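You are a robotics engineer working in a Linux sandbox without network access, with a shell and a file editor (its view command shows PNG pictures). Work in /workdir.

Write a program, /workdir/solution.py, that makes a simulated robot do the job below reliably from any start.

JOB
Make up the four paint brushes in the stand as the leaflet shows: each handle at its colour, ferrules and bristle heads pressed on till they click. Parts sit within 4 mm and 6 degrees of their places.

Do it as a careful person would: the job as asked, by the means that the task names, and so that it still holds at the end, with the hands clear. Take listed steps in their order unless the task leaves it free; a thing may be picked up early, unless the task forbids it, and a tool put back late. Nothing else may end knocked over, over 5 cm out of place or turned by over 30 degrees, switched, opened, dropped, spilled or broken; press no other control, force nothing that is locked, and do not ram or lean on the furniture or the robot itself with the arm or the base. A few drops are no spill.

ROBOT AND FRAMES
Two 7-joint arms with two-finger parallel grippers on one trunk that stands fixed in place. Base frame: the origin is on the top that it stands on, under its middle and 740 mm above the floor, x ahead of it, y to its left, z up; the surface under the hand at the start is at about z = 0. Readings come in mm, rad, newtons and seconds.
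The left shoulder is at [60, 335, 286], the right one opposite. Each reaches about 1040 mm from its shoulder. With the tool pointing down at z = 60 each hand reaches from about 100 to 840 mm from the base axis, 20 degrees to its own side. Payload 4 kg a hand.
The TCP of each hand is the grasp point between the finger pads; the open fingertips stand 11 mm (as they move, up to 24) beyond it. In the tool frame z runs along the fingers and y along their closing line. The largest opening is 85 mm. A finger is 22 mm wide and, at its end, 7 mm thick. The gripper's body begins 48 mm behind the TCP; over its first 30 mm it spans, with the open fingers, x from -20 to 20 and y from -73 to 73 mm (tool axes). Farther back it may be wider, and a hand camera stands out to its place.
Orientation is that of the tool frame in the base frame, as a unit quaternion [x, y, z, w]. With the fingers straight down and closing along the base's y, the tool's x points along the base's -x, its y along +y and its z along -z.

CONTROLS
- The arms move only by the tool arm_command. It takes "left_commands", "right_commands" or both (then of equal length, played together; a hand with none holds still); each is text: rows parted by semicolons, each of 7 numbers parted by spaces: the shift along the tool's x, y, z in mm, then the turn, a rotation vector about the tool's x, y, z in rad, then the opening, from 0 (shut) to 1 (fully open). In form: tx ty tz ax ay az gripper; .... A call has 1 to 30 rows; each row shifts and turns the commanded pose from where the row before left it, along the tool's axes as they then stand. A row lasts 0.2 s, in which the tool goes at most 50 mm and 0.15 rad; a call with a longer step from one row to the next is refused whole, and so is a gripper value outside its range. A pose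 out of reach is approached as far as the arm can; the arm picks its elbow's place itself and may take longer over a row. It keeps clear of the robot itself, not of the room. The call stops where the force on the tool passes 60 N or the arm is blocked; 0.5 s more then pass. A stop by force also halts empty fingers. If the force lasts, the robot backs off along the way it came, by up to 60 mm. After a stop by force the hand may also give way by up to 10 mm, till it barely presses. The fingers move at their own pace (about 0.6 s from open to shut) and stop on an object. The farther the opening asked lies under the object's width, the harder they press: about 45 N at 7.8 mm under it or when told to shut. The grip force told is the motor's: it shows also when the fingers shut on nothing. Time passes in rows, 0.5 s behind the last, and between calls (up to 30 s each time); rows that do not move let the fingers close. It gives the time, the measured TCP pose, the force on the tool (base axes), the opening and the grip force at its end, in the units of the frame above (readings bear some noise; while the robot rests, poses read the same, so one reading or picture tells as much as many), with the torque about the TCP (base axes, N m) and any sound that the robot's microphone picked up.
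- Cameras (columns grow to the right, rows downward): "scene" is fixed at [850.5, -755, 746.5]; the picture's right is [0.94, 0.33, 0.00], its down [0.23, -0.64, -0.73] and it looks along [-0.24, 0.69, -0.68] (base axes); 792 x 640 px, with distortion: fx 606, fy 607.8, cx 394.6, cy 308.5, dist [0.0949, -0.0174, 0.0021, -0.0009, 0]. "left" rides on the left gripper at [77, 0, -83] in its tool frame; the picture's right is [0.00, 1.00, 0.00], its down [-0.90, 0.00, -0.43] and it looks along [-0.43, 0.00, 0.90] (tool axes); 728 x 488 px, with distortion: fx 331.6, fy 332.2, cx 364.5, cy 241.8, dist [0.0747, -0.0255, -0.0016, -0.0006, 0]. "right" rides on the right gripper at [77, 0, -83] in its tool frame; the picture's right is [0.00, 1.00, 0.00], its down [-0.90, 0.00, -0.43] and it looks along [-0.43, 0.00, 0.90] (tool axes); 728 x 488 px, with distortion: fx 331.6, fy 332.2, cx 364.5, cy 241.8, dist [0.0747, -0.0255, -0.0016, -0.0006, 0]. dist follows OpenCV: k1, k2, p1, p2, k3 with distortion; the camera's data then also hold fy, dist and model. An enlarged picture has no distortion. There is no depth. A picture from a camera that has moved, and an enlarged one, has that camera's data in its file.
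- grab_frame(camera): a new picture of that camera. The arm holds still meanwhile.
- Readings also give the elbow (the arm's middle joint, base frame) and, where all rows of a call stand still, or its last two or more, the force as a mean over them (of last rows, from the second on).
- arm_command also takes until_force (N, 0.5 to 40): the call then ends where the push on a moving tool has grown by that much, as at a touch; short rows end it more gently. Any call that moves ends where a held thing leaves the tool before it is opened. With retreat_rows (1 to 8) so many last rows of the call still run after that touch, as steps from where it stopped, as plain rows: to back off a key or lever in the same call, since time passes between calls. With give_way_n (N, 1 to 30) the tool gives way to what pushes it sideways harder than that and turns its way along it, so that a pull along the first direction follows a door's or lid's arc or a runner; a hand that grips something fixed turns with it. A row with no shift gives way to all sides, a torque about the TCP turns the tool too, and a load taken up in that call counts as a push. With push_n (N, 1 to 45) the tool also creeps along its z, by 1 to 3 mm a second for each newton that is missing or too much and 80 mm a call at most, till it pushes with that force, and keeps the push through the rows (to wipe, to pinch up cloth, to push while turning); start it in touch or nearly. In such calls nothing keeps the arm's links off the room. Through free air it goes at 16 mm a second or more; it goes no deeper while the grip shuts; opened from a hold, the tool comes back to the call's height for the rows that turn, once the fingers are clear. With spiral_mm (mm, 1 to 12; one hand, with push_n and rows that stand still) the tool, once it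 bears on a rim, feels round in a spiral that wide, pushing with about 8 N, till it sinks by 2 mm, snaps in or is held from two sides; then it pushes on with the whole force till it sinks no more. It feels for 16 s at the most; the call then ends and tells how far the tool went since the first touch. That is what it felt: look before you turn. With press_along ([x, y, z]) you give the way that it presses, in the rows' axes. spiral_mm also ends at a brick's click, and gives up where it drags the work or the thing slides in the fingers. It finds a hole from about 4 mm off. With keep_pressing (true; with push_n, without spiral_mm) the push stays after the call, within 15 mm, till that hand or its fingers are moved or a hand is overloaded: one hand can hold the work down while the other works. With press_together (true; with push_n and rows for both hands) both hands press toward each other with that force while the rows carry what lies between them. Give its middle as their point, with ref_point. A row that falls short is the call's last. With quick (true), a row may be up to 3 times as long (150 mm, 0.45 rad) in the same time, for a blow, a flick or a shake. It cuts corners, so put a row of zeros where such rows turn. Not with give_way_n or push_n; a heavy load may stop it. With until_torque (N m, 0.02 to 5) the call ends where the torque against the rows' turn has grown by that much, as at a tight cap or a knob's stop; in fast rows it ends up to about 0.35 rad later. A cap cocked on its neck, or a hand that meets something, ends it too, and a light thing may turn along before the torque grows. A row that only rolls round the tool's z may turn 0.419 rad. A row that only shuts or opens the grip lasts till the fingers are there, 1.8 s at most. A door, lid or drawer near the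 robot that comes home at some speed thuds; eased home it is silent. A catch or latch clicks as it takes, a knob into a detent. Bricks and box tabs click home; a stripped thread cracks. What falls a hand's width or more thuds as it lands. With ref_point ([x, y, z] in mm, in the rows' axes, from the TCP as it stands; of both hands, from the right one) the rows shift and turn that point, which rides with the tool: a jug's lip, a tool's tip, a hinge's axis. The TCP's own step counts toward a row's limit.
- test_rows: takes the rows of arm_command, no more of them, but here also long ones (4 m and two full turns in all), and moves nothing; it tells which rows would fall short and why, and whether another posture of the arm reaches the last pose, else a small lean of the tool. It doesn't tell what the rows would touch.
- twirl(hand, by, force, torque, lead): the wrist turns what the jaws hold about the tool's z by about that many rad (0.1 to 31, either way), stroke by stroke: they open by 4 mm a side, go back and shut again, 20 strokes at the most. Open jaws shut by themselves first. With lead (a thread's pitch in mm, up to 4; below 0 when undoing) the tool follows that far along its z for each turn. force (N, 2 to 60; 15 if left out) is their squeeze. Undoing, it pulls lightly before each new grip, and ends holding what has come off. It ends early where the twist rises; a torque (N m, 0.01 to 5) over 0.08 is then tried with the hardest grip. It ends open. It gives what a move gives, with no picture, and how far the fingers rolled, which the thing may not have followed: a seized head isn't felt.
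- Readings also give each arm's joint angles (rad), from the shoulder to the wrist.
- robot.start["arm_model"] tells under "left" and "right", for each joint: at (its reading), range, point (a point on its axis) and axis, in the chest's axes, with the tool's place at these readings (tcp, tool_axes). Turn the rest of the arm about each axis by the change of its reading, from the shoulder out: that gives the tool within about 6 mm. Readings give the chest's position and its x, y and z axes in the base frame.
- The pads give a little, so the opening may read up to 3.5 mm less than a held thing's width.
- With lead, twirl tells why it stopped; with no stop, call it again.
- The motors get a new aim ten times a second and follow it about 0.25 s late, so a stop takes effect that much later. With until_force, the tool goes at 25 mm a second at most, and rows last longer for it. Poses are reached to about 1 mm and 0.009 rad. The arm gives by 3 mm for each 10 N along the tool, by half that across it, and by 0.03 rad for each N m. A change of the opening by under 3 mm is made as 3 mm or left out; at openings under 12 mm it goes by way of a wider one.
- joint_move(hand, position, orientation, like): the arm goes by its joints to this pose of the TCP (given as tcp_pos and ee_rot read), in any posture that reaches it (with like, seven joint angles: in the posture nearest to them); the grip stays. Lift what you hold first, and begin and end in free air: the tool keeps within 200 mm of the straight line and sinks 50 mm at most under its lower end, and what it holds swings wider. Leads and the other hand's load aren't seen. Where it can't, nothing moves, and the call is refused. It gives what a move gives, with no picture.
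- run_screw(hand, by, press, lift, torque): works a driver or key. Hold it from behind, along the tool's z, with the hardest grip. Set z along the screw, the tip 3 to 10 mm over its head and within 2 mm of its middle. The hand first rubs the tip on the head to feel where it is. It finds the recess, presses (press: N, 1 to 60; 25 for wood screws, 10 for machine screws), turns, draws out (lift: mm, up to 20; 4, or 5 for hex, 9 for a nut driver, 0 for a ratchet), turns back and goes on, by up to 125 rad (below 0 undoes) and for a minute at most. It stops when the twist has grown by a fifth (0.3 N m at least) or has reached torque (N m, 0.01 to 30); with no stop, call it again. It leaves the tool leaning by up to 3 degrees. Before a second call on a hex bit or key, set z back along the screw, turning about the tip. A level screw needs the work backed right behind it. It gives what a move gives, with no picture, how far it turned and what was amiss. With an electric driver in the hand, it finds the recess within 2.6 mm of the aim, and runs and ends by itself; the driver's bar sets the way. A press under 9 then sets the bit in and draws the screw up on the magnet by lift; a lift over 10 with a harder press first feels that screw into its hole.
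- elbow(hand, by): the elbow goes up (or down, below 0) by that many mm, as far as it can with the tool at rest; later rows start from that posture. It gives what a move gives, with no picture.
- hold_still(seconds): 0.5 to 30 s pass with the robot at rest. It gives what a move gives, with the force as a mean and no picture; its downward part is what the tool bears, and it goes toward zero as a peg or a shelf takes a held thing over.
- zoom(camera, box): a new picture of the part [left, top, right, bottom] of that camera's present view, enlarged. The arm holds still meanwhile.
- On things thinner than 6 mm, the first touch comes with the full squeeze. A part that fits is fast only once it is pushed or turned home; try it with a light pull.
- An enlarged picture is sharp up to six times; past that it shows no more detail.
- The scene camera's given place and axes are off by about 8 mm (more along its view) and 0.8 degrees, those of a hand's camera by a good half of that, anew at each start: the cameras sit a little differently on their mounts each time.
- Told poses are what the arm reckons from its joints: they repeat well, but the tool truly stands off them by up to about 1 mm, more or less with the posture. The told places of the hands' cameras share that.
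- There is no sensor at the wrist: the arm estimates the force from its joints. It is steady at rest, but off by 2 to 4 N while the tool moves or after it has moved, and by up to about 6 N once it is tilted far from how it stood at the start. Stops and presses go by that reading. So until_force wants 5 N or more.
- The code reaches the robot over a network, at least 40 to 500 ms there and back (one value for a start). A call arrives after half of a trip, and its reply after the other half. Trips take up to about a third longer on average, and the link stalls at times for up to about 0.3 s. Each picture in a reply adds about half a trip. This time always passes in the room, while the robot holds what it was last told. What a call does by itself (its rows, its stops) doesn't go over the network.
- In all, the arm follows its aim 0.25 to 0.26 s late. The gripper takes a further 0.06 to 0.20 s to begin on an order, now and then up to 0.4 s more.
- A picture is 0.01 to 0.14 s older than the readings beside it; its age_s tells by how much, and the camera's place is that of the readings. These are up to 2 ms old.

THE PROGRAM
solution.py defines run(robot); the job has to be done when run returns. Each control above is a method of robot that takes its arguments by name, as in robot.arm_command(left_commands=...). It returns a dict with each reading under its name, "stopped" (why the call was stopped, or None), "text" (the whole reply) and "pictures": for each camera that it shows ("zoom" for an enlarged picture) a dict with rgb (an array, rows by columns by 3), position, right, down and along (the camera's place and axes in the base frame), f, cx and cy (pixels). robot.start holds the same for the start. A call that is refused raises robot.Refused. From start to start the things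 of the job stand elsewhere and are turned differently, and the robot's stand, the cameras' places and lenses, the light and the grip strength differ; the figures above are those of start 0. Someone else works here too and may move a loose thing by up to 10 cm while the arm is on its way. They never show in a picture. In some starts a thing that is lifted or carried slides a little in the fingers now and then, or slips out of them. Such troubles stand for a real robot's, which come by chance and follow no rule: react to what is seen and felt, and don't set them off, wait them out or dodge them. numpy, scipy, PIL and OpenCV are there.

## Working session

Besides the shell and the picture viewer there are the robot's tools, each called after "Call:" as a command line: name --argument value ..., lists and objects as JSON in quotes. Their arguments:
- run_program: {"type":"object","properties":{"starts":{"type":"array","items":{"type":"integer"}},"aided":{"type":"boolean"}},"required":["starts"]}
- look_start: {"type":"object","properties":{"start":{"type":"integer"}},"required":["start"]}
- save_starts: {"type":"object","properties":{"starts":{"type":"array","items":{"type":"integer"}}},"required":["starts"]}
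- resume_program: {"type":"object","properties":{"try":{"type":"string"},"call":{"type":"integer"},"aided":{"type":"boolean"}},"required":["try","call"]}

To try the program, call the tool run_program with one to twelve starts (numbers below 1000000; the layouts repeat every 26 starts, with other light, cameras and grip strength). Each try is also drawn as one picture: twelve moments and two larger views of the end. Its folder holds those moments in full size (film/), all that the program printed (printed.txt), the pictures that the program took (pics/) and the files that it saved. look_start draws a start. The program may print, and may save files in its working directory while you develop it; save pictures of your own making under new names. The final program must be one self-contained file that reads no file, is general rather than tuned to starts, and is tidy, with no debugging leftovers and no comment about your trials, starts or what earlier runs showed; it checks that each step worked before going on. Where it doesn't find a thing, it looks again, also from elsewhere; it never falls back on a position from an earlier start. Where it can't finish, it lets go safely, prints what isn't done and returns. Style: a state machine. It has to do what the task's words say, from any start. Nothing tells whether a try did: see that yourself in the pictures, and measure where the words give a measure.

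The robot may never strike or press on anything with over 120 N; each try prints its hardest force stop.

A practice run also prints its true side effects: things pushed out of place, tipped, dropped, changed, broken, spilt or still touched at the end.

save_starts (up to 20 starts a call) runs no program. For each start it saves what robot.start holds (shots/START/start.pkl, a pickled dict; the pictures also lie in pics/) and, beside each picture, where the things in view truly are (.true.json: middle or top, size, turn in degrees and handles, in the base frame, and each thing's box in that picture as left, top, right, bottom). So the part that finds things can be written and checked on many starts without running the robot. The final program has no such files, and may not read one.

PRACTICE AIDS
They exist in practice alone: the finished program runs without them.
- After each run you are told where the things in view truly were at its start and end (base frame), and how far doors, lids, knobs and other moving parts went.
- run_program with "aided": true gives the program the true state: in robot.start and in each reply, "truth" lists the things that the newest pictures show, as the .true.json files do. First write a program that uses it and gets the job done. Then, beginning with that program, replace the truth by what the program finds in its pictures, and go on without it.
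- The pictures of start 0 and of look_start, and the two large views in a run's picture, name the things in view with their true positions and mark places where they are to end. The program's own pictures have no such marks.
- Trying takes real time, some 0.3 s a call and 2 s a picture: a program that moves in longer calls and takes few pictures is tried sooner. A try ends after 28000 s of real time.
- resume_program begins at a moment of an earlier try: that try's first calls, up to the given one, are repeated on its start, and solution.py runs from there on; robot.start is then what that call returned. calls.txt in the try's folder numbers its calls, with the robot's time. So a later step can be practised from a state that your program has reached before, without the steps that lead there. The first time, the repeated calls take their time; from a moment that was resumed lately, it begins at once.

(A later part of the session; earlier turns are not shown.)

```bash
cd /workdir && ls && wc -l src/*.py && cat build.py && cat src/a_geometry.py src/b_shapes.py
```

```text
all.txt
build.py
dev
ed.py
lg.sh
m1.png
m2.png
mont.py
o1.txt
o2.txt
pics
runs
shots
show.py
show2.py
solution.py
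src
src_v14
start0
trc.sh
   162 src/a_geometry.py
   258 src/b_shapes.py
   475 src/c_vision.py
   274 src/d_arm.py
   238 src/e_bench.py
   388 src/f_planner.py
   422 src/g_machine.py
  2217 total
import sys,glob,re
parts=[open(f).read().strip('\n') for f in sorted(glob.glob('/workdir/src/*.py'))]
s='\n\n\n'.join(parts)+'\n'
if 'final' in sys.argv: s=''.join(l for l in s.splitlines(True) if not l.rstrip().endswith('#DEV'))
else: s+=open('/workdir/dev/hooks.py').read()
open('/workdir/solution.py','w').write(s);compile(s,'solution.py','exec');print(len(s.splitlines()),'lines')
"""Make up four paint brushes in their stand: handles, then ferrules, then bristle heads.

A part that lies flat is picked up by its sides and passed to the other hand, which
takes it from its top end by its faces; a part that stands is taken that way at once.
All poses come from fitting edge models of the things to the cameras' pictures.
Lengths are in mm; poses are 4 x 4 matrices, in the base frame unless said otherwise.
"""
import copy
import itertools
from dataclasses import dataclass, replace
from enum import Enum, auto
from functools import cached_property, lru_cache

import cv2
import numpy as np
from scipy.ndimage import gaussian_filter1d
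from scipy.optimize import least_squares
from scipy.spatial import ConvexHull
from scipy.spatial.transform import Rotation


# ---------------------------------------------------------------- geometry

X, Y, Z = np.eye(3)
inv = np.linalg.inv
norm = np.linalg.norm


def pose(rotation=None, origin=(0, 0, 0)):
    result = np.eye(4)
    if rotation is not None:
        result[:3, :3] = rotation
    result[:3, 3] = origin
    return result


def shift(x=0.0, y=0.0, z=0.0):
    return pose(None, (x, y, z))


def rotation(vector):
    return cv2.Rodrigues(np.array(vector, float))[0]


def turn(axis, degrees):
    return pose(rotation(np.radians(degrees) * np.asarray(axis)))


def unit(vectors):
    return vectors / (norm(vectors, axis=-1, keepdims=True) + 1e-12)


def cross(a, b):
    """As numpy's, but quick on small arrays."""
    a, b, next_axes, last_axes = np.asarray(a), np.asarray(b), (1, 2, 0), (2, 0, 1)
    return a.take(next_axes, -1) * b.take(last_axes, -1) - a.take(last_axes, -1) * b.take(next_axes, -1)


def turn_onto(a, b):
    """The least turn that takes one direction to another."""
    return pose(rotation(unit(cross(a, b)) * np.arctan2(norm(cross(a, b)), a @ b)))


def frame(z, y, origin=(0, 0, 0)):
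    """The pose with this z axis, and its y axis as near to y as can be."""
    z = unit(np.asarray(z, float))
    x = unit(cross(y, z))
    return pose(np.column_stack([x, cross(z, x), z]), origin)


def moved(transform, points):
    return np.asarray(points, float) @ transform[:3, :3].T + transform[:3, 3]


def from_step(step):
    """The pose of six numbers: a shift and a rotation vector."""
    return pose(rotation(step[3:]), step[:3])


def to_step(transform):
    return np.r_[transform[:3, 3], Rotation.from_matrix(transform[:3, :3]).as_rotvec()]


def spread(mm, degrees):
    """Standard deviations of a step; each argument is one number or three."""
    return np.r_[np.broadcast_to(mm, 3), np.radians(np.broadcast_to(degrees, 3))]


def distance(a, b):
    """How far two poses lie apart, in mm and degrees."""
    step = to_step(inv(a) @ b)
    return np.array([norm(step[:3]), np.degrees(norm(step[3:]))])


def between(a, b, share):
    step = to_step(inv(a) @ b)
    return a @ from_step(step * share)


def evenly(stops, count, weights=1.0):
    """So many evenly spaced points of the line through these stops."""
    marks = np.r_[0, (norm(np.diff(stops, axis=0) * weights, axis=1) + 1e-9).cumsum()]
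    return np.column_stack([np.interp(np.linspace(0, marks[-1], count), marks, column) for column in np.transpose(stops)])


class Boxes:
    """A set of oriented boxes, for clearances and lines of sight."""

    def __init__(self, middles, axes, halves):
        self.middles, self.axes, self.halves = middles, axes, halves

    @classmethod
    def of(cls, *spans):
        """Axis-aligned boxes, each given as (x0, x1, y0, y1, z0, z1)."""
        spans = np.array(spans, float).reshape(-1, 3, 2)
        return cls(spans.mean(2), np.tile(np.eye(3), (len(spans), 1, 1)), np.ptp(spans, axis=2) / 2)

    @classmethod
    def union(cls, sets):
        return sum(sets, cls.of())

    def at(self, transform):
        return Boxes(moved(transform, self.middles), transform[:3, :3] @ self.axes, self.halves)

    def grown(self, by):
        return Boxes(self.middles, self.axes, self.halves + by)

    def __add__(self, other):
        return Boxes(np.concatenate([self.middles, other.middles]), np.concatenate([self.axes, other.axes]),
                     np.concatenate([self.halves, other.halves]))

    def corners(self, count=2):
        """The corners, or a grid of so many points along each side."""
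        signs = np.stack(np.meshgrid(*[np.linspace(-1, 1, count)] * 3), -1).reshape(-1, 3)
        offsets = np.einsum("bij,bcj->bci", self.axes, signs * self.halves[:, None])
        return (self.middles[:, None] + offsets).reshape(-1, 3)

    def gap(self, other, far=60.0):
        """A lower bound of the least distance to the other boxes, below 0 where they overlap."""
        apart = other.middles[None] - self.middles[:, None]
        reach = norm(self.halves, axis=1)[:, None] + norm(other.halves, axis=1)
        i, j = np.nonzero(norm(apart, axis=2) - reach < far)
        if not len(i):
            return far
        a, b = self.axes[i], other.axes[j]
        rows_a, rows_b = a.transpose(0, 2, 1), b.transpose(0, 2, 1)
        across = cross(rows_a[:, :, None], rows_b[:, None]).reshape(-1, 9, 3)
        across = np.where(norm(across, axis=2, keepdims=True) > 1e-3, unit(across), rows_a[:, :1])
        ways = np.concatenate([rows_a, rows_b, across], axis=1)
        gaps = (np.abs(ways @ apart[i, j][..., None]) - np.abs(ways @ a) @ self.halves[i][..., None]
                - np.abs(ways @ b) @ other.halves[j][..., None])
        return min(far, gaps.max(axis=1).min())

    def hide(self, points, eye):
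        """Which of the points cannot be seen from the eye."""
        start = np.einsum("pbi,bij->pbj", points[:, None] - self.middles, self.axes)
        ray = np.einsum("pi,bij->pbj", eye - points, self.axes) + 1e-9
        first, second = (-self.halves - start) / ray, (self.halves - start) / ray
        enter, leave = np.minimum(first, second).max(2), np.maximum(first, second).min(2)
        return ((np.maximum(enter, 0) < leave) & (leave < 1)).any(1)



# ---------------------------------------------------------------- the things

EDGE = np.dtype([("middle", float, 3), ("half", float, 3), ("faces", float, (2, 3)),
                 ("crease", float), ("weight", float), ("gain", float, 3)])
PATCH = np.dtype([("place", float, 3), ("normal", float, 3), ("looks", int, 2)])

# Brightness, redness and yellowness against the board's: the usual values and their spreads.
LOOKS = {
    "blue": ((-0.35, -0.48, -0.55), (0.6, 0.16, 0.18)),
    "orange": ((-0.15, 0.28, 0.16), (0.45, 0.07, 0.09)),
    "yellow": ((-0.2, 0.08, 0.66), (0.6, 0.08, 0.22)),
    "red": ((-0.65, 0.92, -0.1), (0.6, 0.25, 0.2)),
    "tin": ((0.1, -0.12, -0.27), (0.8, 0.06, 0.07)),
    "plug": ((-0.8, -0.07, -0.24), (0.45, 0.06, 0.07)),
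    "plug side": ((-1.3, 0.05, 0.0), (0.35, 0.12, 0.2)),
    "bristle": ((0.0, 0.0, 0.03), (0.35, 0.05, 0.08)),
    "bristle side": ((-0.7, 0.11, 0.17), (0.28, 0.06, 0.08)),
    "wood": ((-0.5, 0.14, 0.0), (0.5, 0.07, 0.1)),
    "plate": ((-0.55, -0.17, -0.24), (0.5, 0.06, 0.07)),
    "hole": ((-1.7, 0.0, -0.1), (0.4, 0.3, 0.3)),
}
LOOK_NAMES = list(LOOKS)

BOARD_TOP, STAND_TOP = 9.0, 70.0
SOCKETS = {"blue": -125.0, "orange": -25.0, "yellow": 60.0, "red": 128.0}
GROOVES = np.array([22.4, 27.4])


def edge(a, b, faces, crease=1.0, weight=1.0, piece=7.0, gain=(1, 1, 1)):
    """An edge between two faces, in short pieces; crease tells how well it shows inside the outline."""
    count = max(1, round(norm(b - a) / piece))
    half = (b - a) / count / 2
    return np.array([(a + (2 * k + 1) * half, half, faces, crease, weight, gain) for k in range(count)], EDGE)


def loop(corners, face, **options):
    """The border of a figure on a face."""
    return np.concatenate([edge(a, b, (face, face), **options) for a, b in zip(corners, np.roll(corners, -1, 0))])


def section(z, width, thickness, radius=0.0):
    """The corners of a rectangle round the z axis, rounded if it has a radius."""
    corners = []
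    for quarter, (x, y) in enumerate(((1, 1), (-1, 1), (-1, -1), (1, -1))):
        for angle in np.radians(90 * quarter + np.array((0, 30, 60, 90) if radius else (0,))):
            corners.append((x * (width / 2 - radius) + radius * np.cos(angle),
                            y * (thickness / 2 - radius) + radius * np.sin(angle), z))
    return np.array(corners)


def loft(*sections, marked=None, **options):
    """The edges of the body through these sections; its colour changes at the height `marked`."""
    rings = np.array([section(*numbers) for numbers in sections])
    onward = np.roll(rings, -1, 1)
    sides = unit(cross(onward[1:] - rings[:-1], rings[1:] - onward[:-1]))
    cap = np.broadcast_to(Z, sides[:1].shape)
    layers = np.concatenate([-cap, sides, cap])
    lines = [(rings[k, j], onward[k, j], layers[k:k + 2, j]) for k, j in np.ndindex(rings.shape[:2])]
    lines += [(rings[k, j], rings[k + 1, j], sides[k, [j - 1, j]]) for k, j in np.ndindex(sides.shape[:2])]
    creases = [1.0 if a[2] == b[2] == marked else 0.8 * (faces[0] @ faces[1] < 0.6) for a, b, faces in lines]
    return np.concatenate([edge(*line, crease, **options) for line, crease in zip(lines, creases)])


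def patches(places, normal, look, side_look=""):
    """Spots of a face, with their look where it faces up and where it stands; None is any look."""
    looks = [-1 if name is None else LOOK_NAMES.index(name or look) for name in (look, side_look)]
    return np.array([(place, normal, looks) for place in places], PATCH)


def on_faces(xs, y, zs, *looks):
    return np.concatenate([patches(itertools.product(xs, [side * y], zs), side * Y, *looks) for side in (-1, 1)])


@dataclass(eq=False)
class Rest:
    """A way in which a thing rests on the board, and a spot of a telling look that then shows."""
    pose: np.ndarray
    spot: tuple
    look: str
    yaws: np.ndarray


@dataclass(eq=False)
class Shape:
    """core hides the shape's own edges; body is what must not be run into."""
    edges: np.ndarray
    patches: np.ndarray
    core: Boxes
    body: Boxes
    rests: list
    shiny: bool = False

    @cached_property
    def height(self):
        return self.body.corners()[:, 2].max()

    @cached_property
    def width(self):
        return 2 * self.body.halves[:, 0].max()


def lying(thickness):
    return shift(z=BOARD_TOP + thickness / 2) @ turn(X, 90)


def on_edge(width):
    return shift(z=BOARD_TOP + width / 2) @ turn(Y, -90)


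STANDING = shift(z=BOARD_TOP)
FULL_TURN, HALF_TURN = np.arange(0, 360, 6), np.arange(0, 180, 6)


def stand_shape():
    """The stand on its board; x runs to the front, y from the blue socket to the red one."""
    edges = [loft((14.8, 47, 329), (STAND_TOP, 48, 329.5), piece=20, weight=0.5),
             loft((10, 100, 350), (14.5, 100, 350), piece=20, weight=0.5),
             loop(section(BOARD_TOP, 330, 860) + 50 * X, Z, piece=30, weight=0.3)]
    spots = [patches(itertools.product([-17], range(-150, 151, 60), [STAND_TOP]), Z, "wood"),
             patches(itertools.product([42], range(-150, 151, 60), [14.5]), Z, "plate")]
    for colour, y in SOCKETS.items():
        edges += [loop(section(STAND_TOP, 17, 28) + y * Y, Z), loop(section(70.8, 9.2, 28.2) + (16.5, y, 0), Z)]
        spots += [patches([(16.5, y + along, 70.8) for along in (-7, 0, 7)], Z, colour),
                  patches([(0, y, STAND_TOP)], Z, "hole")]
    body = Boxes.of((-24, 24, -165, 165, 9, STAND_TOP), (-50, 50, -175, 175, 9, 14.5))
    rest = Rest(np.eye(4), (16.5, SOCKETS["yellow"], 70.8), "yellow", np.arange(0, 360, 1.5))
    return Shape(np.concatenate(edges), np.concatenate(spots), Boxes.of((-23, 23, -163, 163, 16, 68)), body, [rest])


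def handle_shape(colour, width):
    """In each part's frame x is its width, y its thickness, and z runs up from its lower end."""
    hue_gain = 0.4 / norm(LOOKS[colour][0][1:])
    grip = loft((0, 10, 7, 2.5), (3, 15.8, 10.5, 4), (10, 23.5, 14, 5), (22, 26.2, 15, 5.5), (50, 26.6, 15.5, 5.5),
                (75, 22.3, 14.5, 5), (95, 19, 13.5, 5), (110, 18.7, 13.5, 5), (121, 22.5, 13.5, 5),
                (136, width - 1, 16.8, 5), (148, width, 16.8, 5), marked=148, piece=9, gain=(0.15, hue_gain, hue_gain))
    tenon = loft((148, width - 4.2, 12.6), (160, width - 4.2, 12.6), (163, width - 7.5, 9.3))
    spots = np.r_[on_faces([0], 7, range(28, 125, 16), colour),
                  on_faces(np.linspace(-0.4, 0.4, 5) * width, 8.4, [142], colour)]
    body = Boxes.of((-13.3, 13.3, -7.7, 7.7, 0, 125), (-width / 2, width / 2, -8.4, 8.4, 125, 163))
    core = Boxes.of((3 - width / 2, width / 2 - 3, -6.5, 6.5, 137, 147), (4 - width / 2, width / 2 - 4, -5, 5, 147, 160))
    rests = [Rest(lying(17), (0, 7, 80), colour, FULL_TURN)]
    return Shape(np.r_[grip, tenon[tenon["middle"][:, 2] > 148]], spots, core, body, rests)


def ferrule_shape(width):
    width -= 0.2
    edges = np.r_[loft((0, width, 16.9), (34, width, 16.9)),
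                  loop(section(34, width - 3, 13.9), Z, weight=0.4), loop(section(0, width - 3, 13.9), -Z, weight=0.4)]
    xs = np.linspace(-0.4, 0.4, 5) * width
    spots = np.r_[on_faces(xs, 8.45, (4, 17, 31), "tin", None),
                  patches(itertools.product(xs, (-7.7, 7.7), [34]), Z, "tin", None),
                  patches(itertools.product(xs, (-7.7, 7.7), [0]), -Z, "tin", None),
                  patches(itertools.product([width / 2], (-4, 4), (5, 17, 29)), X, "tin", None),
                  patches(itertools.product([-width / 2], (-4, 4), (5, 17, 29)), -X, "tin", None)]
    rests = [Rest(lying(17), (0, 8.45, 17), "tin", HALF_TURN), Rest(STANDING, (0, 7.7, 34), "tin", HALF_TURN),
             Rest(on_edge(width), (width / 2, 0, 17), "tin", HALF_TURN)]
    return Shape(edges, spots, Boxes.of(), Boxes.of((-width / 2, width / 2, -8.45, 8.45, 0, 34)), rests, shiny=True)


@lru_cache(maxsize=None)
def head_shape(width):
    edges = loft((0, width - 3.1, 8.2), (4.9, width, 12.5), (18, width, 12.5), (47, width, 12.4), (66, width, 6.9),
                 marked=18)
    xs = np.linspace(-0.38, 0.38, 4) * width
    spots = np.r_[on_faces(xs, 6.2, (11, 15), "plug", "plug side"), on_faces(xs, 6.2, (24, 42), "bristle", "bristle side"),
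                  patches([(x, 4.9, 56) for x in xs], Y + 0.3 * Z, "bristle", "bristle side"),
                  patches([(x, -4.9, 56) for x in xs], 0.3 * Z - Y, "bristle", "bristle side"),
                  patches([(width / 2, 0, z) for z in (8, 14)], X, "plug", "plug side"),
                  patches([(width / 2, 0, z) for z in (26, 46)], X, "bristle", "bristle side")]
    rests = [Rest(lying(12.5), (0, 6.2, 11), "plug", FULL_TURN), Rest(STANDING, (0, 4.9, 56), "bristle side", FULL_TURN),
             Rest(on_edge(width), (width / 2, 0, 11), "plug", FULL_TURN)]
    body = Boxes.of((-width / 2, width / 2, -6.25, 6.25, 0, 50), (-width / 2, width / 2, -4.5, 4.5, 50, 68))
    return Shape(edges, spots, Boxes.of(), body, rests)


# The fixed things, in the board's frame, which is the stand's too; only the robot's pieces are in its own.
STAND = stand_shape()
BOARD = Boxes.of((-115, 215, -430, 430, -20, BOARD_TOP))
RACK = Boxes.of((134, 142.3, 12, 373, 0, 19), (157.7, 166, 12, 373, 0, 19),
                (134, 166, 12, 20, 0, 19), (134, 166, 365, 373, 0, 19))
TABLE = Boxes.of((-630, 255, -780, 780, -60, 0))
WALLS = Boxes.of((-800, -620, -900, 900, 0, 1200), (-800, 600, 745, 900, 0, 1200))
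LEAFLET_ZONE = Boxes.of((-200, 0, -335, 365, 0, 305)).at(shift(x=-125) @ turn(Y, -24.5))
MAST = Boxes.of((-80, 55, -55, 55, 0, 1200))
ARM_FEET = Boxes.of((5, 115, 280, 390, 0, 330), (5, 115, -390, -280, 0, 330))


@dataclass(frozen=True)
class Kind:
    """How a kind of part is held and seated; but for the thickness, all lengths run along its axis.

    seat: its lower end above its carrier's. depth: how far it overlaps its carrier.
    entered: the height over its seat below which it is past the rim.
    top_holds: the fingertips' heights for seating it. side_holds: where to take it by its sides.
    """
    thickness: float
    length: float
    seat: float
    depth: float
    entered: float
    top_holds: tuple
    side_holds: tuple


HANDLE = Kind(16.8, 163.0, 20.0, 50.0, 4.0, (135,), (46, 34, 22))
FERRULE = Kind(16.9, 34.0, 148.0, 15.0, 7.5, (13, 20), (15, 8, 23))
HEAD = Kind(12.5, 67.0, 15.0, 19.0, 16.0, (25, 31), (24, 11, 35, 46, 56))


@dataclass(eq=False)
class Part:
    """pose is None while the part is not found. grooves sums up the signs that it is the right way up.

    It is seated once it rests on its brush, and home once it has clicked or needs no click.
    failures are the grasps of it that came to nothing. It is skipped if it or its carrier cannot be had.
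    """
    name: str
    kind: Kind
    colour: str
    width: float
    shape: Shape
    carrier: "Part" = None
    offset: float = 0.0
    pose: np.ndarray = None
    grooves: float = 0.0
    seated: bool = False
    home: bool = False
    skipped: bool = False
    failures: tuple = ()
    regrips: int = 0

    @property
    def middle(self):
        return moved(self.pose, self.shape.height / 2 * Z)

    @property
    def level(self):
        """The height of its lower end in the finished brush."""
        return self.kind.seat + (self.carrier.level if self.carrier else 0)

    def boxes(self):
        return self.shape.body.at(self.pose)


def make_parts():
    """All parts, in the leaflet's order."""
    handles, ferrules, heads = [], [], []
    for colour, size, width in (("blue", "double", 80), ("orange", "wide", 66), ("yellow", "medium", 54),
                                ("red", "narrow", 29)):
        handles.append(Part(f"{colour} handle", HANDLE, colour, 26.6, handle_shape(colour, width)))
        ferrules.append(Part(f"{size} ferrule", FERRULE, colour, width, ferrule_shape(width), handles[-1]))
        slots = ((("first twin", 36.5, -19.6), ("second twin", 36.5, 19.6)) if size == "double"
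                 else ((size, width - 4.5, 0.0),))
        heads += [Part(f"{name} head", HEAD, colour, across, head_shape(across), ferrules[-1], offset)
                  for name, across, offset in slots]
    return handles + ferrules + heads
```

```bash
cd /workdir && cat src/c_vision.py
```

```text
# ---------------------------------------------------------------- seeing

DIRECTIONS = 8
COLOUR_AXES = np.array([[1 / 3, 1 / 3, 1 / 3], [1, -1, 0], [0, 1, -1]], np.float32)
LOOK_TABLE = np.array(list(LOOKS.values()), np.float32)


def likeness(colours, looks):
    off = (colours - LOOK_TABLE[looks, 0]) / LOOK_TABLE[looks, 1]
    return 1 / (1 + (np.einsum("...k,...k->...", off, off) / 3.5) ** 2)


class View:
    """An undistorted picture with its camera's pose, true to `doubt` mm, and what stands in the way."""

    def __init__(self, picture, camera_pose, blockers, tint=0.0, doubt=0.01):
        self.rgb, self.f = picture["rgb"], picture["f"]
        self.centre = np.array([picture["cx"], picture["cy"]])
        self.size = np.array(self.rgb.shape[1::-1])
        self.pose, self.blockers, self.doubt = camera_pose, blockers, doubt
        self.colours = cv2.transform(np.log(self.rgb.astype(np.float32) + 12), COLOUR_AXES) - np.float32(tint)
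        self.tint, self.serial = tint, DEV.pics  #DEV

    def behind(self, boxes):
        """The same view with more things in the way."""
        view = copy.copy(self)
        view.blockers += boxes
        return view

    @property
    def eye(self):
        return self.pose[:3, 3]

    @cached_property
    def sketch(self):
        """Byte maps for the coarse search: one for each look, then edges by their direction."""
        smooth = cv2.GaussianBlur(self.colours, (0, 0), 0.7)
        maps = [(255 * likeness(smooth, k)).astype(np.uint8) for k in range(len(LOOKS))]
        dx, dy = cv2.Sobel(smooth, -1, 1, 0) / 3, cv2.Sobel(smooth, -1, 0, 1) / 3
        doubled = np.einsum("ijk,ijk->ij", dx - dy, dx + dy) + 2j * np.einsum("ijk,ijk->ij", dx, dy)
        contrast = np.maximum(np.sqrt(np.abs(doubled)) - 0.04, 0)
        strength, direction = contrast / (contrast + 0.1), np.angle(-doubled)
        tolerance = max(1.0, 1.7 * self.f * abs(self.pose[2, 2]) / self.eye[2])
        disc = cv2.getStructuringElement(cv2.MORPH_ELLIPSE, (2 * round(tolerance) + 1,) * 2)
        for k in range(DIRECTIONS):
            along = strength * np.maximum(np.cos(direction - np.float32(2 * np.pi * k / DIRECTIONS)), 0) ** 2
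            maps.append((255 * cv2.GaussianBlur(cv2.dilate(along, disc), (0, 0), tolerance / 2)).astype(np.uint8))
        return np.array(maps)

    def on_level(self, pixels, height):
        """The points at this height that the pixels show."""
        rays = np.c_[(pixels - self.centre) / self.f, np.ones(len(pixels))] @ self.pose[:3, :3].T
        return self.eye + rays * (height - self.eye[2]) / np.minimum(rays[:, 2:], -1e-3)

    def project(self, points):
        """Pixels and depths."""
        local = (points - self.eye) @ self.pose[:3, :3]
        depth = np.maximum(local[..., 2], 1.0)
        return local[..., :2] / depth[..., None] * self.f + self.centre, depth

    def shows(self, points, border=3):
        pixels, _ = self.project(points)
        inside = ((pixels > border) & (pixels < self.size - 1 - border)).all(1)
        return inside & ~self.blockers.hide(points, self.eye)

    def sample(self, pixels, blur):
        grid = np.clip(pixels.reshape(len(pixels), -1, 2), 0, self.size - 1)
        left, top = np.maximum(grid.min((0, 1)) - 3 * blur, 0).astype(int)
        right, bottom = (grid.max((0, 1)) + 3 * blur + 2).astype(int)
        image = cv2.GaussianBlur(self.colours[top:bottom, left:right], (0, 0), blur)
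        grid = (grid - (left, top)).astype(np.float32)
        values = cv2.remap(image, grid, None, cv2.INTER_LINEAR, borderMode=cv2.BORDER_REPLICATE)
        return values.reshape(*pixels.shape[:-1], 3)


def shown_lengths(edges, eye):
    """How much of each edge shows, in mm, from an eye given in the edges' frame."""
    sight = unit(eye[..., None, :] - edges["middle"])
    facing = (np.einsum("efi,...ei->...ef", edges["faces"], sight) > 0).sum(-1)
    lengths = 2 * norm(cross(edges["half"], sight), axis=-1)
    return np.choose(facing, (0, 1, edges["crease"])) * edges["weight"] * lengths * (lengths > 1)


BINS = 20
OFFSETS = np.arange(-BINS, BINS + 1)
PULL = np.exp(-0.5 * ((OFFSETS[:, None] - OFFSETS) / 2.5) ** 2)


def visible_edges(shape, place, view):
    """The shape's edges that the view shows, each with the weight that it deserves there."""
    eye = moved(inv(place), view.eye)
    edges = shape.edges.copy()
    edges["weight"] = shown_lengths(edges, eye)
    edges = edges[edges["weight"] > 0]
    edges = edges[view.shows(moved(place, edges["middle"])) & ~shape.core.hide(edges["middle"], eye)]
    sight = unit(eye - edges["middle"])
    if shape.shiny:
        # Upright tin mirrors the board and barely shows; tin that faces up stands out by its hue.
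        lit = ((edges["faces"] @ place[2, :3] > 0.6) & (np.einsum("efi,ei->ef", edges["faces"], sight) > 0)).any(1)
        edges["weight"][~lit] *= 0.3
        edges["gain"][lit] = (0.15, 1, 1)
    # Edges that fall together in the picture share their weight.
    across = unit(cross(edges["half"], sight))
    apart = edges["middle"][None] - edges["middle"][:, None]
    crowd = (across @ across.T) ** 8 * np.exp(-(np.einsum("ijk,ik->ij", apart, across) / 1.3) ** 2
                                              - (np.einsum("ijk,ik->ij", apart, cross(across, sight)) / 4) ** 2)
    edges["weight"] = edges["weight"] ** 2 / (crowd @ edges["weight"])
    return edges, across


def edge_samples(shape, place, pivot_z, view, reach):
    """What the picture shows across each visible edge, within `reach` mm of it.

    Returns per edge: its weight; its outward way; how it moves with a step about the pivot;
    for each offset the place and the strength of the picture's edge that draws it from there;
    and how it moves with a sideways slip of the camera.
    """
    edges, across = visible_edges(shape, place, view)
    if not len(edges):
        return None
    pitch = reach / BINS
    grid = (edges["middle"][:, None, None] + edges["half"][:, None, None] * np.linspace(-0.8, 0.8, 5)[:, None, None]
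            + across[:, None, None] * (np.arange(-BINS - 2, BINS + 3) * pitch)[:, None])
    pixels, depth = view.project(moved(place, grid))
    pixel_pitch = pitch * view.f / depth.mean()
    blur = max(0.8, 0.6 * pixel_pitch)
    profile = view.sample(pixels, blur).mean(1) * edges["gain"][:, None]
    profile = gaussian_filter1d(profile, max(0.3, 0.45 / pixel_pitch), axis=1, mode="nearest")
    slope = norm(profile[:, 2:] - profile[:, :-2], axis=2) * max(1.0, 1.8 / pixel_pitch)
    before, here, after = slope[:, :-2], slope[:, 1:-1], slope[:, 2:]
    contrast = np.maximum(here - 0.025, 0) * (here > before) * (here >= after)
    strength = contrast / (contrast + 0.07)
    exact = (OFFSETS + 0.5 * (after - before) / np.maximum(2 * here - before - after, 1e-6)) * pitch
    drawn_by = (strength[:, None] * PULL).argmax(2)
    outward = across * np.sign((across * (edges["middle"] - shape.height / 2 * Z)).sum(1, keepdims=True))
    return (edges["weight"], outward, np.c_[across, cross(edges["middle"] - pivot_z * Z, across)],
            np.take_along_axis(exact, drawn_by, 1), np.take_along_axis(strength, drawn_by, 1),
            across @ place[:3, :3].T @ view.pose[:3, :2])


def colour_match(shape, place, views):
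    """How well the shape's visible faces have their looks, from 0 to 1."""
    points, normals = moved(place, shape.patches["place"]), shape.patches["normal"] @ place[:3, :3].T
    upward, sideways = shape.patches["looks"].T
    looks = np.where(normals[:, 2] > 0.6, upward, sideways)
    matches = [[0.6]]
    for view in views:
        shown = (looks >= 0) & ((unit(view.eye - points) * normals).sum(1) > 0.2) & view.shows(points)
        if shown.any():
            matches.append(likeness(view.sample(view.project(points[shown])[0], 0.8), looks[shown]))
    return np.concatenate(matches).mean()


@dataclass
class Fit:
    """A fitted pose. seen and matched are lengths of edge; firmness is the matched share on the worst side."""
    shape: Shape
    pose: np.ndarray
    seen: float = 0.0
    matched: float = 0.0
    firmness: float = 0.0
    colour: float = 0.0
    covariance: np.ndarray = None
    discount: float = 0.0

    def boxes(self):
        return self.shape.body.at(self.pose)

    @property
    def share(self):
        return self.matched / max(self.seen, 40.0)

    @property
    def outline(self):
        return (self.share + self.firmness) / 2

    @property
    def merit(self):
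        return (2 * self.outline + self.colour) / 3 - self.discount


def fit(shape, guess, views, slack, reach, pivot_z=None):
    """The pose within about `reach` of the guess at which the shape's edges lie best on the views'.

    slack holds the standard deviations of the guess, about the point pivot_z on its axis.
    Many random starts run downhill at once; each view may slip sideways by its doubt.
    """
    random = np.random.default_rng(0)
    pivot_z = shape.height / 2 if pivot_z is None else pivot_z
    slack = np.r_[slack, np.repeat([view.doubt for view in views], 2)]
    prior, state, place = np.diag(slack ** -2.0), np.zeros(len(slack)), guess
    edge_per_reading = 4.0
    grain = np.median([norm(view.eye - guess[:3, 3]) / view.f for view in views] or [1.0])
    sharpest = np.hypot(0.35, 0.9 * grain)
    for reach, starts in ((reach, 200), (min(reach, 4.0), 60), (2.0, 1)):
        samples = []
        for k, view in enumerate(views):
            slip = shift(*view.pose[:3, :2] @ state[6 + 2 * k:8 + 2 * k])
            if found := edge_samples(shape, slip @ place, pivot_z, view, reach):
                samples.append((*found[:-1], np.kron(np.eye(len(views))[k], found[-1])))
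        if not samples:
            return Fit(shape, guess)
        weights, outward, moves, targets, strengths, slips = map(np.concatenate, zip(*samples))
        moves, readings, rows = np.c_[moves, slips], weights / edge_per_reading, np.arange(len(weights))
        scatter = inv(moves.T * weights @ moves / weights.sum() / (0.3 * reach) ** 2 + prior)
        steps = random.normal(size=(starts, len(slack))) @ np.linalg.cholesky(scatter).T
        steps *= (np.linspace(0, 1, starts) ** 0.3 / np.maximum(1, np.abs(steps @ moves.T).max(1) / reach))[:, None]
        for width in np.geomspace(*np.maximum(sharpest, (0.25 * reach, 0.07 * reach)), 8):
            offsets = steps @ moves.T
            bins = np.clip(np.rint(offsets * BINS / reach), -BINS, BINS).astype(int) + BINS
            misses = targets[rows, bins] - offsets
            holds = readings * strengths[rows, bins] * np.exp(-0.5 * (misses / width) ** 2)
            scores = holds.sum(1) - 0.5 * (((steps + state) / slack) ** 2).sum(1)
            kept = np.argsort(-scores)[:max(1, int(0.75 * len(steps)))]
            steps, holds, misses = steps[kept], holds[kept], misses[kept]
            information = moves.T * holds[:, None] @ moves / width ** 2 + prior
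            pull = (holds * misses) @ moves / width ** 2 - (steps + state) @ prior
            steps += np.linalg.solve(information, pull[..., None])[..., 0]
        state += steps[0]
        place = guess @ shift(z=pivot_z) @ from_step(state[:6]) @ shift(z=-pivot_z)
    matched = holds[0] * edge_per_reading
    sides = np.maximum(np.c_[outward, -outward], 0) ** 4
    return Fit(shape, place, weights.sum(), matched.sum(), ((matched @ sides + 6) / (weights @ sides + 10)).min(),
               colour_match(shape, place, views), inv(information[0])[:6, :6])


def templates(shape, places, view):
    """For each pose, the pixels at which the shape shows, the sketch's map for each of them, and their weights."""
    eyes = (inv(places) @ np.r_[view.eye, 1])[:, :3]
    lengths = shown_lengths(shape.edges, eyes).cumsum(1)
    picks = (lengths[:, None] < (np.linspace(0.01, 0.99, 40) * lengths[:, -1:])[..., None]).sum(2)
    edges = shape.edges[picks]
    looks = np.where(places[:, 2, :3] @ shape.patches["normal"].T > 0.6, *shape.patches["looks"].T)
    spots = np.broadcast_to(shape.patches["place"], (*looks.shape, 3))
    ends = np.concatenate([edges["middle"], spots, edges["middle"] + edges["half"]], 1)
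    ends = view.project(ends @ places[:, :3, :3].transpose(0, 2, 1) + places[:, None, :3, 3])[0]
    directions = np.rint(np.angle((ends[:, -40:] - ends[:, :40]) @ (1, 1j)) / np.pi * DIRECTIONS).astype(int)
    shown = ((unit(eyes[:, None] - spots) * shape.patches["normal"]).sum(2) > 0.2) & (looks >= 0)
    weights = np.c_[np.full(picks.shape, 0.65 / 40), 0.35 * shown / np.maximum(shown.sum(1, keepdims=True), 1)]
    return ends[:, :-40], np.c_[len(LOOKS) + directions % DIRECTIONS, np.maximum(looks, 0)], np.float32(weights / 255)


def coarse_poses(shape, rest, view, allowed, count):
    """The likeliest (score, pose) pairs of a shape that rests in this way."""
    spot = moved(rest.pose, rest.spot)
    pixels = np.argwhere(view.sketch[LOOK_NAMES.index(rest.look)] > 110)[:, ::-1]
    seeds = view.on_level(pixels, spot[2])
    _, chosen = np.unique(seeds[:, :2] // 3 @ (1, 1e4), return_index=True)
    chosen = chosen[allowed(seeds[chosen])]
    chosen = chosen[view.shows(seeds[chosen])]
    pixels, seeds = pixels[chosen], seeds[chosen]
    turned = np.array([turn(Z, yaw) @ shift(*-spot) @ rest.pose for yaw in rest.yaws])
    tiles = seeds[:, :2] // 60 @ (1, 1e4)
    scores = np.zeros((len(seeds), len(turned)))
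    for tile in np.unique(tiles):
        inside = tiles == tile
        if inside.sum() < 3:
            continue
        middle = seeds[inside].mean(0)
        ends, layers, weights = templates(shape, shift(*middle) @ turned, view)
        offsets = np.rint(ends - view.project(middle)[0]).astype(int)
        row = (1, view.size[0])
        cells = (pixels[inside] @ row)[:, None, None] + (offsets @ row + layers * view.size.prod())
        scores[inside] = np.einsum("syp,yp->sy", view.sketch.take(cells, mode="clip"), weights)
    found = []
    while len(found) < count and scores.max(initial=0) > 0.45:
        seed, yaw = np.unravel_index(scores.argmax(), scores.shape)
        found.append((scores[seed, yaw], shift(*seeds[seed]) @ turned[yaw]))
        scores[norm(seeds - seeds[seed], axis=1) < 15] = 0
    return found


def fit_tumbled(shape, guess, views):
    """Fit a part that lies near the guess at any slant: a swarm of poses closes in on the views' sketches."""
    random, middle = np.random.default_rng(0), shift(z=shape.height / 2)
    places = (guess @ middle)[None]
    views = [view for view in views if view.shows(shape.body.at(guess).corners(3)).mean() > 0.5]
    for size in np.geomspace(1, 0.06, 8) if views else ():
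        steps = random.normal(size=(900, 6)) * size * spread(10, 24)
        moves = np.tile(np.eye(4), (len(steps), 1, 1))
        moves[:, :3, :3], moves[:, :3, 3] = Rotation.from_rotvec(steps[:, 3:]).as_matrix(), steps[:, :3]
        places = np.r_[places, random.choice(places, len(moves)) @ moves]
        scores = np.zeros(len(places))
        for view in views:
            pixels, layers, weights = templates(shape, places @ inv(middle), view)
            pixels = np.clip(np.rint(pixels), 0, view.size - 1).astype(int)
            scores += (view.sketch[layers, pixels[..., 1], pixels[..., 0]] * weights).sum(1)
        places = places[np.argsort(-scores)[:30]]
    return replace(fit(shape, places[0] @ inv(middle), views, spread(3, 6), 5), discount=0.08)


POOR_MERIT, FAIR_MERIT, SURE_MERIT = 0.41, 0.55, 0.71


def resting_poses(shape, place, ground):
    """The poses close to this one in which the shape lies still on the ground, a function for heights."""
    middle = moved(place, shape.height / 2 * Z)
    up = max((*place[:3, :3].T, *-place[:3, :3].T), key=lambda axis: axis[2])
    level = turn_onto(up, Z) @ shift(*-middle) @ place
    points = moved(level, shape.body.corners(9))
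    supports = ground(points + middle)
    flat = np.r_[Z, points[:, 2].min() - np.percentile(supports, 30, method="lower")]
    planes = np.vstack([ConvexHull(np.c_[points[:, :2], supports - points[:, 2]]).equations, flat])
    planes = planes[planes[:, 2] > 0.75]
    balances = np.array([(0, 0), (4, 0), (-4, 0), (0, 4), (0, -4)])
    heights = -(balances @ planes[:, :2].T + planes[:, 3]) / planes[:, 2]
    heights[:, -1] = np.inf
    planes = np.vstack([planes[heights.argmin(1)], flat])
    distinct = [plane for k, plane in enumerate(planes) if (norm((planes[:k] - plane) * (25, 25, 0, 1), axis=1) > 1.5).all()]
    return [shift(*middle[:2], -plane[3] / plane[2]) @ turn_onto(Z, plane[:3]) @ level for plane in distinct]


def resting_slack(place, along, about, height, tilt):
    upright = np.arange(3) == np.abs(place[2, :3]).argmax()
    return spread(np.where(upright, height, along), np.where(upright, about, tilt))


def fit_resting(shape, guess, views, ground, reach=8):
    """Fit a loose part: as it would rest on the ground, or else, at a discount, leaning on something."""
    fits = []
    for place in resting_poses(shape, guess, ground):
        play = (0.3, 0.3) if np.abs(place[2, :3]).max() > 0.999 else (1.0, 2.0)
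        fits.append(fit(shape, place, views, resting_slack(place, reach / 2, reach, *play), reach))
    best = max(fits, key=lambda found: found.merit)
    if best.merit < SURE_MERIT:
        leaning = replace(fit(shape, guess, views, spread(4, 9), reach), discount=0.05)
        best = max(best, leaning, key=lambda found: found.merit)
    return best


def search(shapes, views, ground, allowed, known):
    """Find one loose part for each entry of `shapes`, outside the known boxes; returns the fits of those that show."""
    views = [view.behind(known.grown(1)) for view in views]
    fits, claims, sure, all_guesses = [], [], [], []

    def wanted(shape, rivals):
        return sum(rival.shape is shape for rival in rivals) < shapes.count(shape)

    def taken(rivals):
        return known + Boxes.union(rival.boxes() for rival in rivals)

    def vacant(shape, place, rivals):
        return wanted(shape, rivals) and shape.body.at(place).gap(taken(rivals)) > -4

    def unexplained(points):
        return allowed(points) & ~taken(sure).grown(2).hide(points, view.eye)

    def worth_trying(guesses, most, rise):
        """The best guesses that are free when raised by so much; a part may prove wider than it was taken for."""
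        tries = dict.fromkeys(shapes, 0)
        for _, shape, place in sorted(guesses, key=lambda guess: -guess[0]):
            rivals = [claim for claim in sure if claim.shape.width >= shape.width or claim.shape.height != shape.height]
            if tries[shape] < most and vacant(shape, shift(z=rise) @ place, rivals):
                tries[shape] += 1
                yield shape, place

    def weigh(found):
        found.discount += 0.3 * max(0, 1 - found.seen / (1.6 * (found.shape.width + found.shape.height)))
        fits.append(found)
        claims.clear()
        for rival in sorted(fits, key=lambda rival: -rival.merit):
            if rival.merit > FAIR_MERIT and vacant(rival.shape, rival.pose, claims):
                claims.append(rival)
        sure[:] = [claim for claim in claims if claim.merit > SURE_MERIT]

    for view in views:
        guesses = [(score, shape, place) for shape in dict.fromkeys(shapes) if wanted(shape, sure)
                   for rest in shape.rests for score, place in coarse_poses(shape, rest, view, unexplained, 25)]
        all_guesses += guesses
        for shape, place in worth_trying(guesses, 6, 0):
            weigh(fit_resting(shape, place, views, ground))
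    for shape, place in worth_trying(all_guesses, 16, 15):
        weigh(fit_tumbled(shape, place, views))
    search.fits = fits  #DEV
    return claims


def groove_sign(shape, place, views):
    """Above 0 if a ferrule shows its two grooves at its top end, below 0 if at the other."""
    xs = np.linspace(-0.4, 0.4, 17) * shape.width
    zs = np.r_[GROOVES, shape.height - GROOVES][:, None] + np.linspace(-2.4, 2.4, 17)
    total = 0.0
    for view in views:
        eye = moved(inv(place), view.eye) - shape.height / 2 * Z
        face = np.sign(eye[1]) * shape.body.halves[0, 1]
        points = moved(place, np.stack(np.broadcast_arrays(xs[:, None, None], face, zs), -1))
        columns = view.shows(points[:, :, 8].reshape(-1, 3)).reshape(len(xs), -1).all(1)
        if abs(unit(eye)[1]) > 0.25 and columns.sum() >= 3:
            brightness = view.sample(view.project(points[columns])[0], 0.6)[..., 0].mean(0)
            ridges = np.abs(2 * brightness[:, 5:-5] - brightness[:, :-10] - brightness[:, 10:]).max(1)
            top, bottom = ridges[:2].min(), ridges[2:].min()
            total += (top - bottom) / (top + bottom + 0.05)
    return total


def sight_stand(view):
    """The stand's fit in one view, or None."""
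    guesses = coarse_poses(STAND, STAND.rests[0], copy.copy(view), lambda points: norm(points, axis=1) < 1100, 3)
    fits = [fit(STAND, guess, [view], spread(8, 1), 12, STAND_TOP) for _, guess in guesses]
    fits = [found for found in fits if found.outline > 0.55 and found.colour > 0.4 and found.seen > 400]
    return max(fits, key=lambda found: found.matched, default=None)


def levelled(stand):
    """The level pose of the stand that has its top's middle where this one has it."""
    return frame(Z, stand[:3, 1], moved(stand, STAND_TOP * Z) * (1, 1, 0))


def solve_mounts(sightings, guess):
    """The stand's pose and each camera's true pose in its told frame, from (camera, view, fit) sightings."""
    cameras = list(dict.fromkeys(camera for camera, _, _ in sightings))
    top = shift(z=STAND_TOP)
    arm_error = np.diag(spread(0.35, 0.06) ** 2)
    whiteners = [np.linalg.cholesky(inv(found.covariance + arm_error)).T for _, _, found in sightings]

    def unpack(numbers):
        stand, *errors = map(from_step, numbers.reshape(-1, 6))
        return guess @ stand, dict(zip(cameras, errors))

    def residuals(numbers):
        stand, errors = unpack(numbers)
        misses = [whitener @ to_step(inv(stand @ top) @ view.pose @ errors[camera] @ inv(view.pose) @ found.pose @ top)
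                  for whitener, (camera, view, found) in zip(whiteners, sightings)]
        slack = np.r_[spread((50, 50, 0.7), (0.06, 0.06, 10)), np.tile(spread(5, 0.4), len(cameras))]
        return np.concatenate([numbers / slack, *misses])

    plain = least_squares(residuals, np.zeros(6 + 6 * len(cameras))).x
    return unpack(least_squares(residuals, plain, loss="cauchy", f_scale=2.5).x)


class Camera:
    """A camera, fixed or on an arm. error is its true pose in its told frame; tint is the board's colour in it."""

    def __init__(self, robot, name, arm=None):
        self.robot, self.name, self.arm = robot, name, arm
        self.lens = robot.start["pictures"][name]
        self.mount = inv(self.carrier) @ self.told_pose(self.lens)
        self.error = np.eye(4)
        self.board_colours = [(5.05, 0.14, 0.31)]

    @staticmethod
    def told_pose(picture):
        return frame(picture["along"], picture["down"], picture["position"])

    @property
    def tint(self):
        return np.median(self.board_colours, axis=0)

    @property
    def carrier(self):
        return self.arm.tool if self.arm else np.eye(4)

    @property
    def pose(self):
        return self.carrier @ self.mount @ self.error

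    def look(self, blockers, points=None, doubt=0.01):
        """A view of the points, or of all that the camera takes in; None if they hardly show."""
        size = np.array(self.lens["rgb"].shape[1::-1])
        low, high = np.zeros(2), size
        if points is not None:
            local = moved(inv(self.pose), points)
            slopes = local[:, :2] / np.maximum(local[:, 2:], 1)
            square = np.minimum((slopes ** 2).sum(1, keepdims=True), 1.8)
            stretch = 1 + self.lens["dist"][0] * square + self.lens["dist"][1] * square ** 2
            pixels = slopes * stretch * self.lens["f"] + (self.lens["cx"], self.lens["cy"])
            if (((pixels > 0) & (pixels < size)).all(1) & ~blockers.hide(points, self.pose[:3, 3])).mean() < 0.15:
                return None
            low, high = np.maximum(pixels.min(0) - 8, 0), np.minimum(pixels.max(0) + 8, size)
        reply = self.robot.zoom(camera=self.name, box=[int(value) for value in (*low, *high)])
        dev_picture(self, reply)  #DEV
        picture = reply["pictures"]["zoom"]
        return View(picture, self.told_pose(picture) @ self.error, blockers, self.tint, doubt)
```

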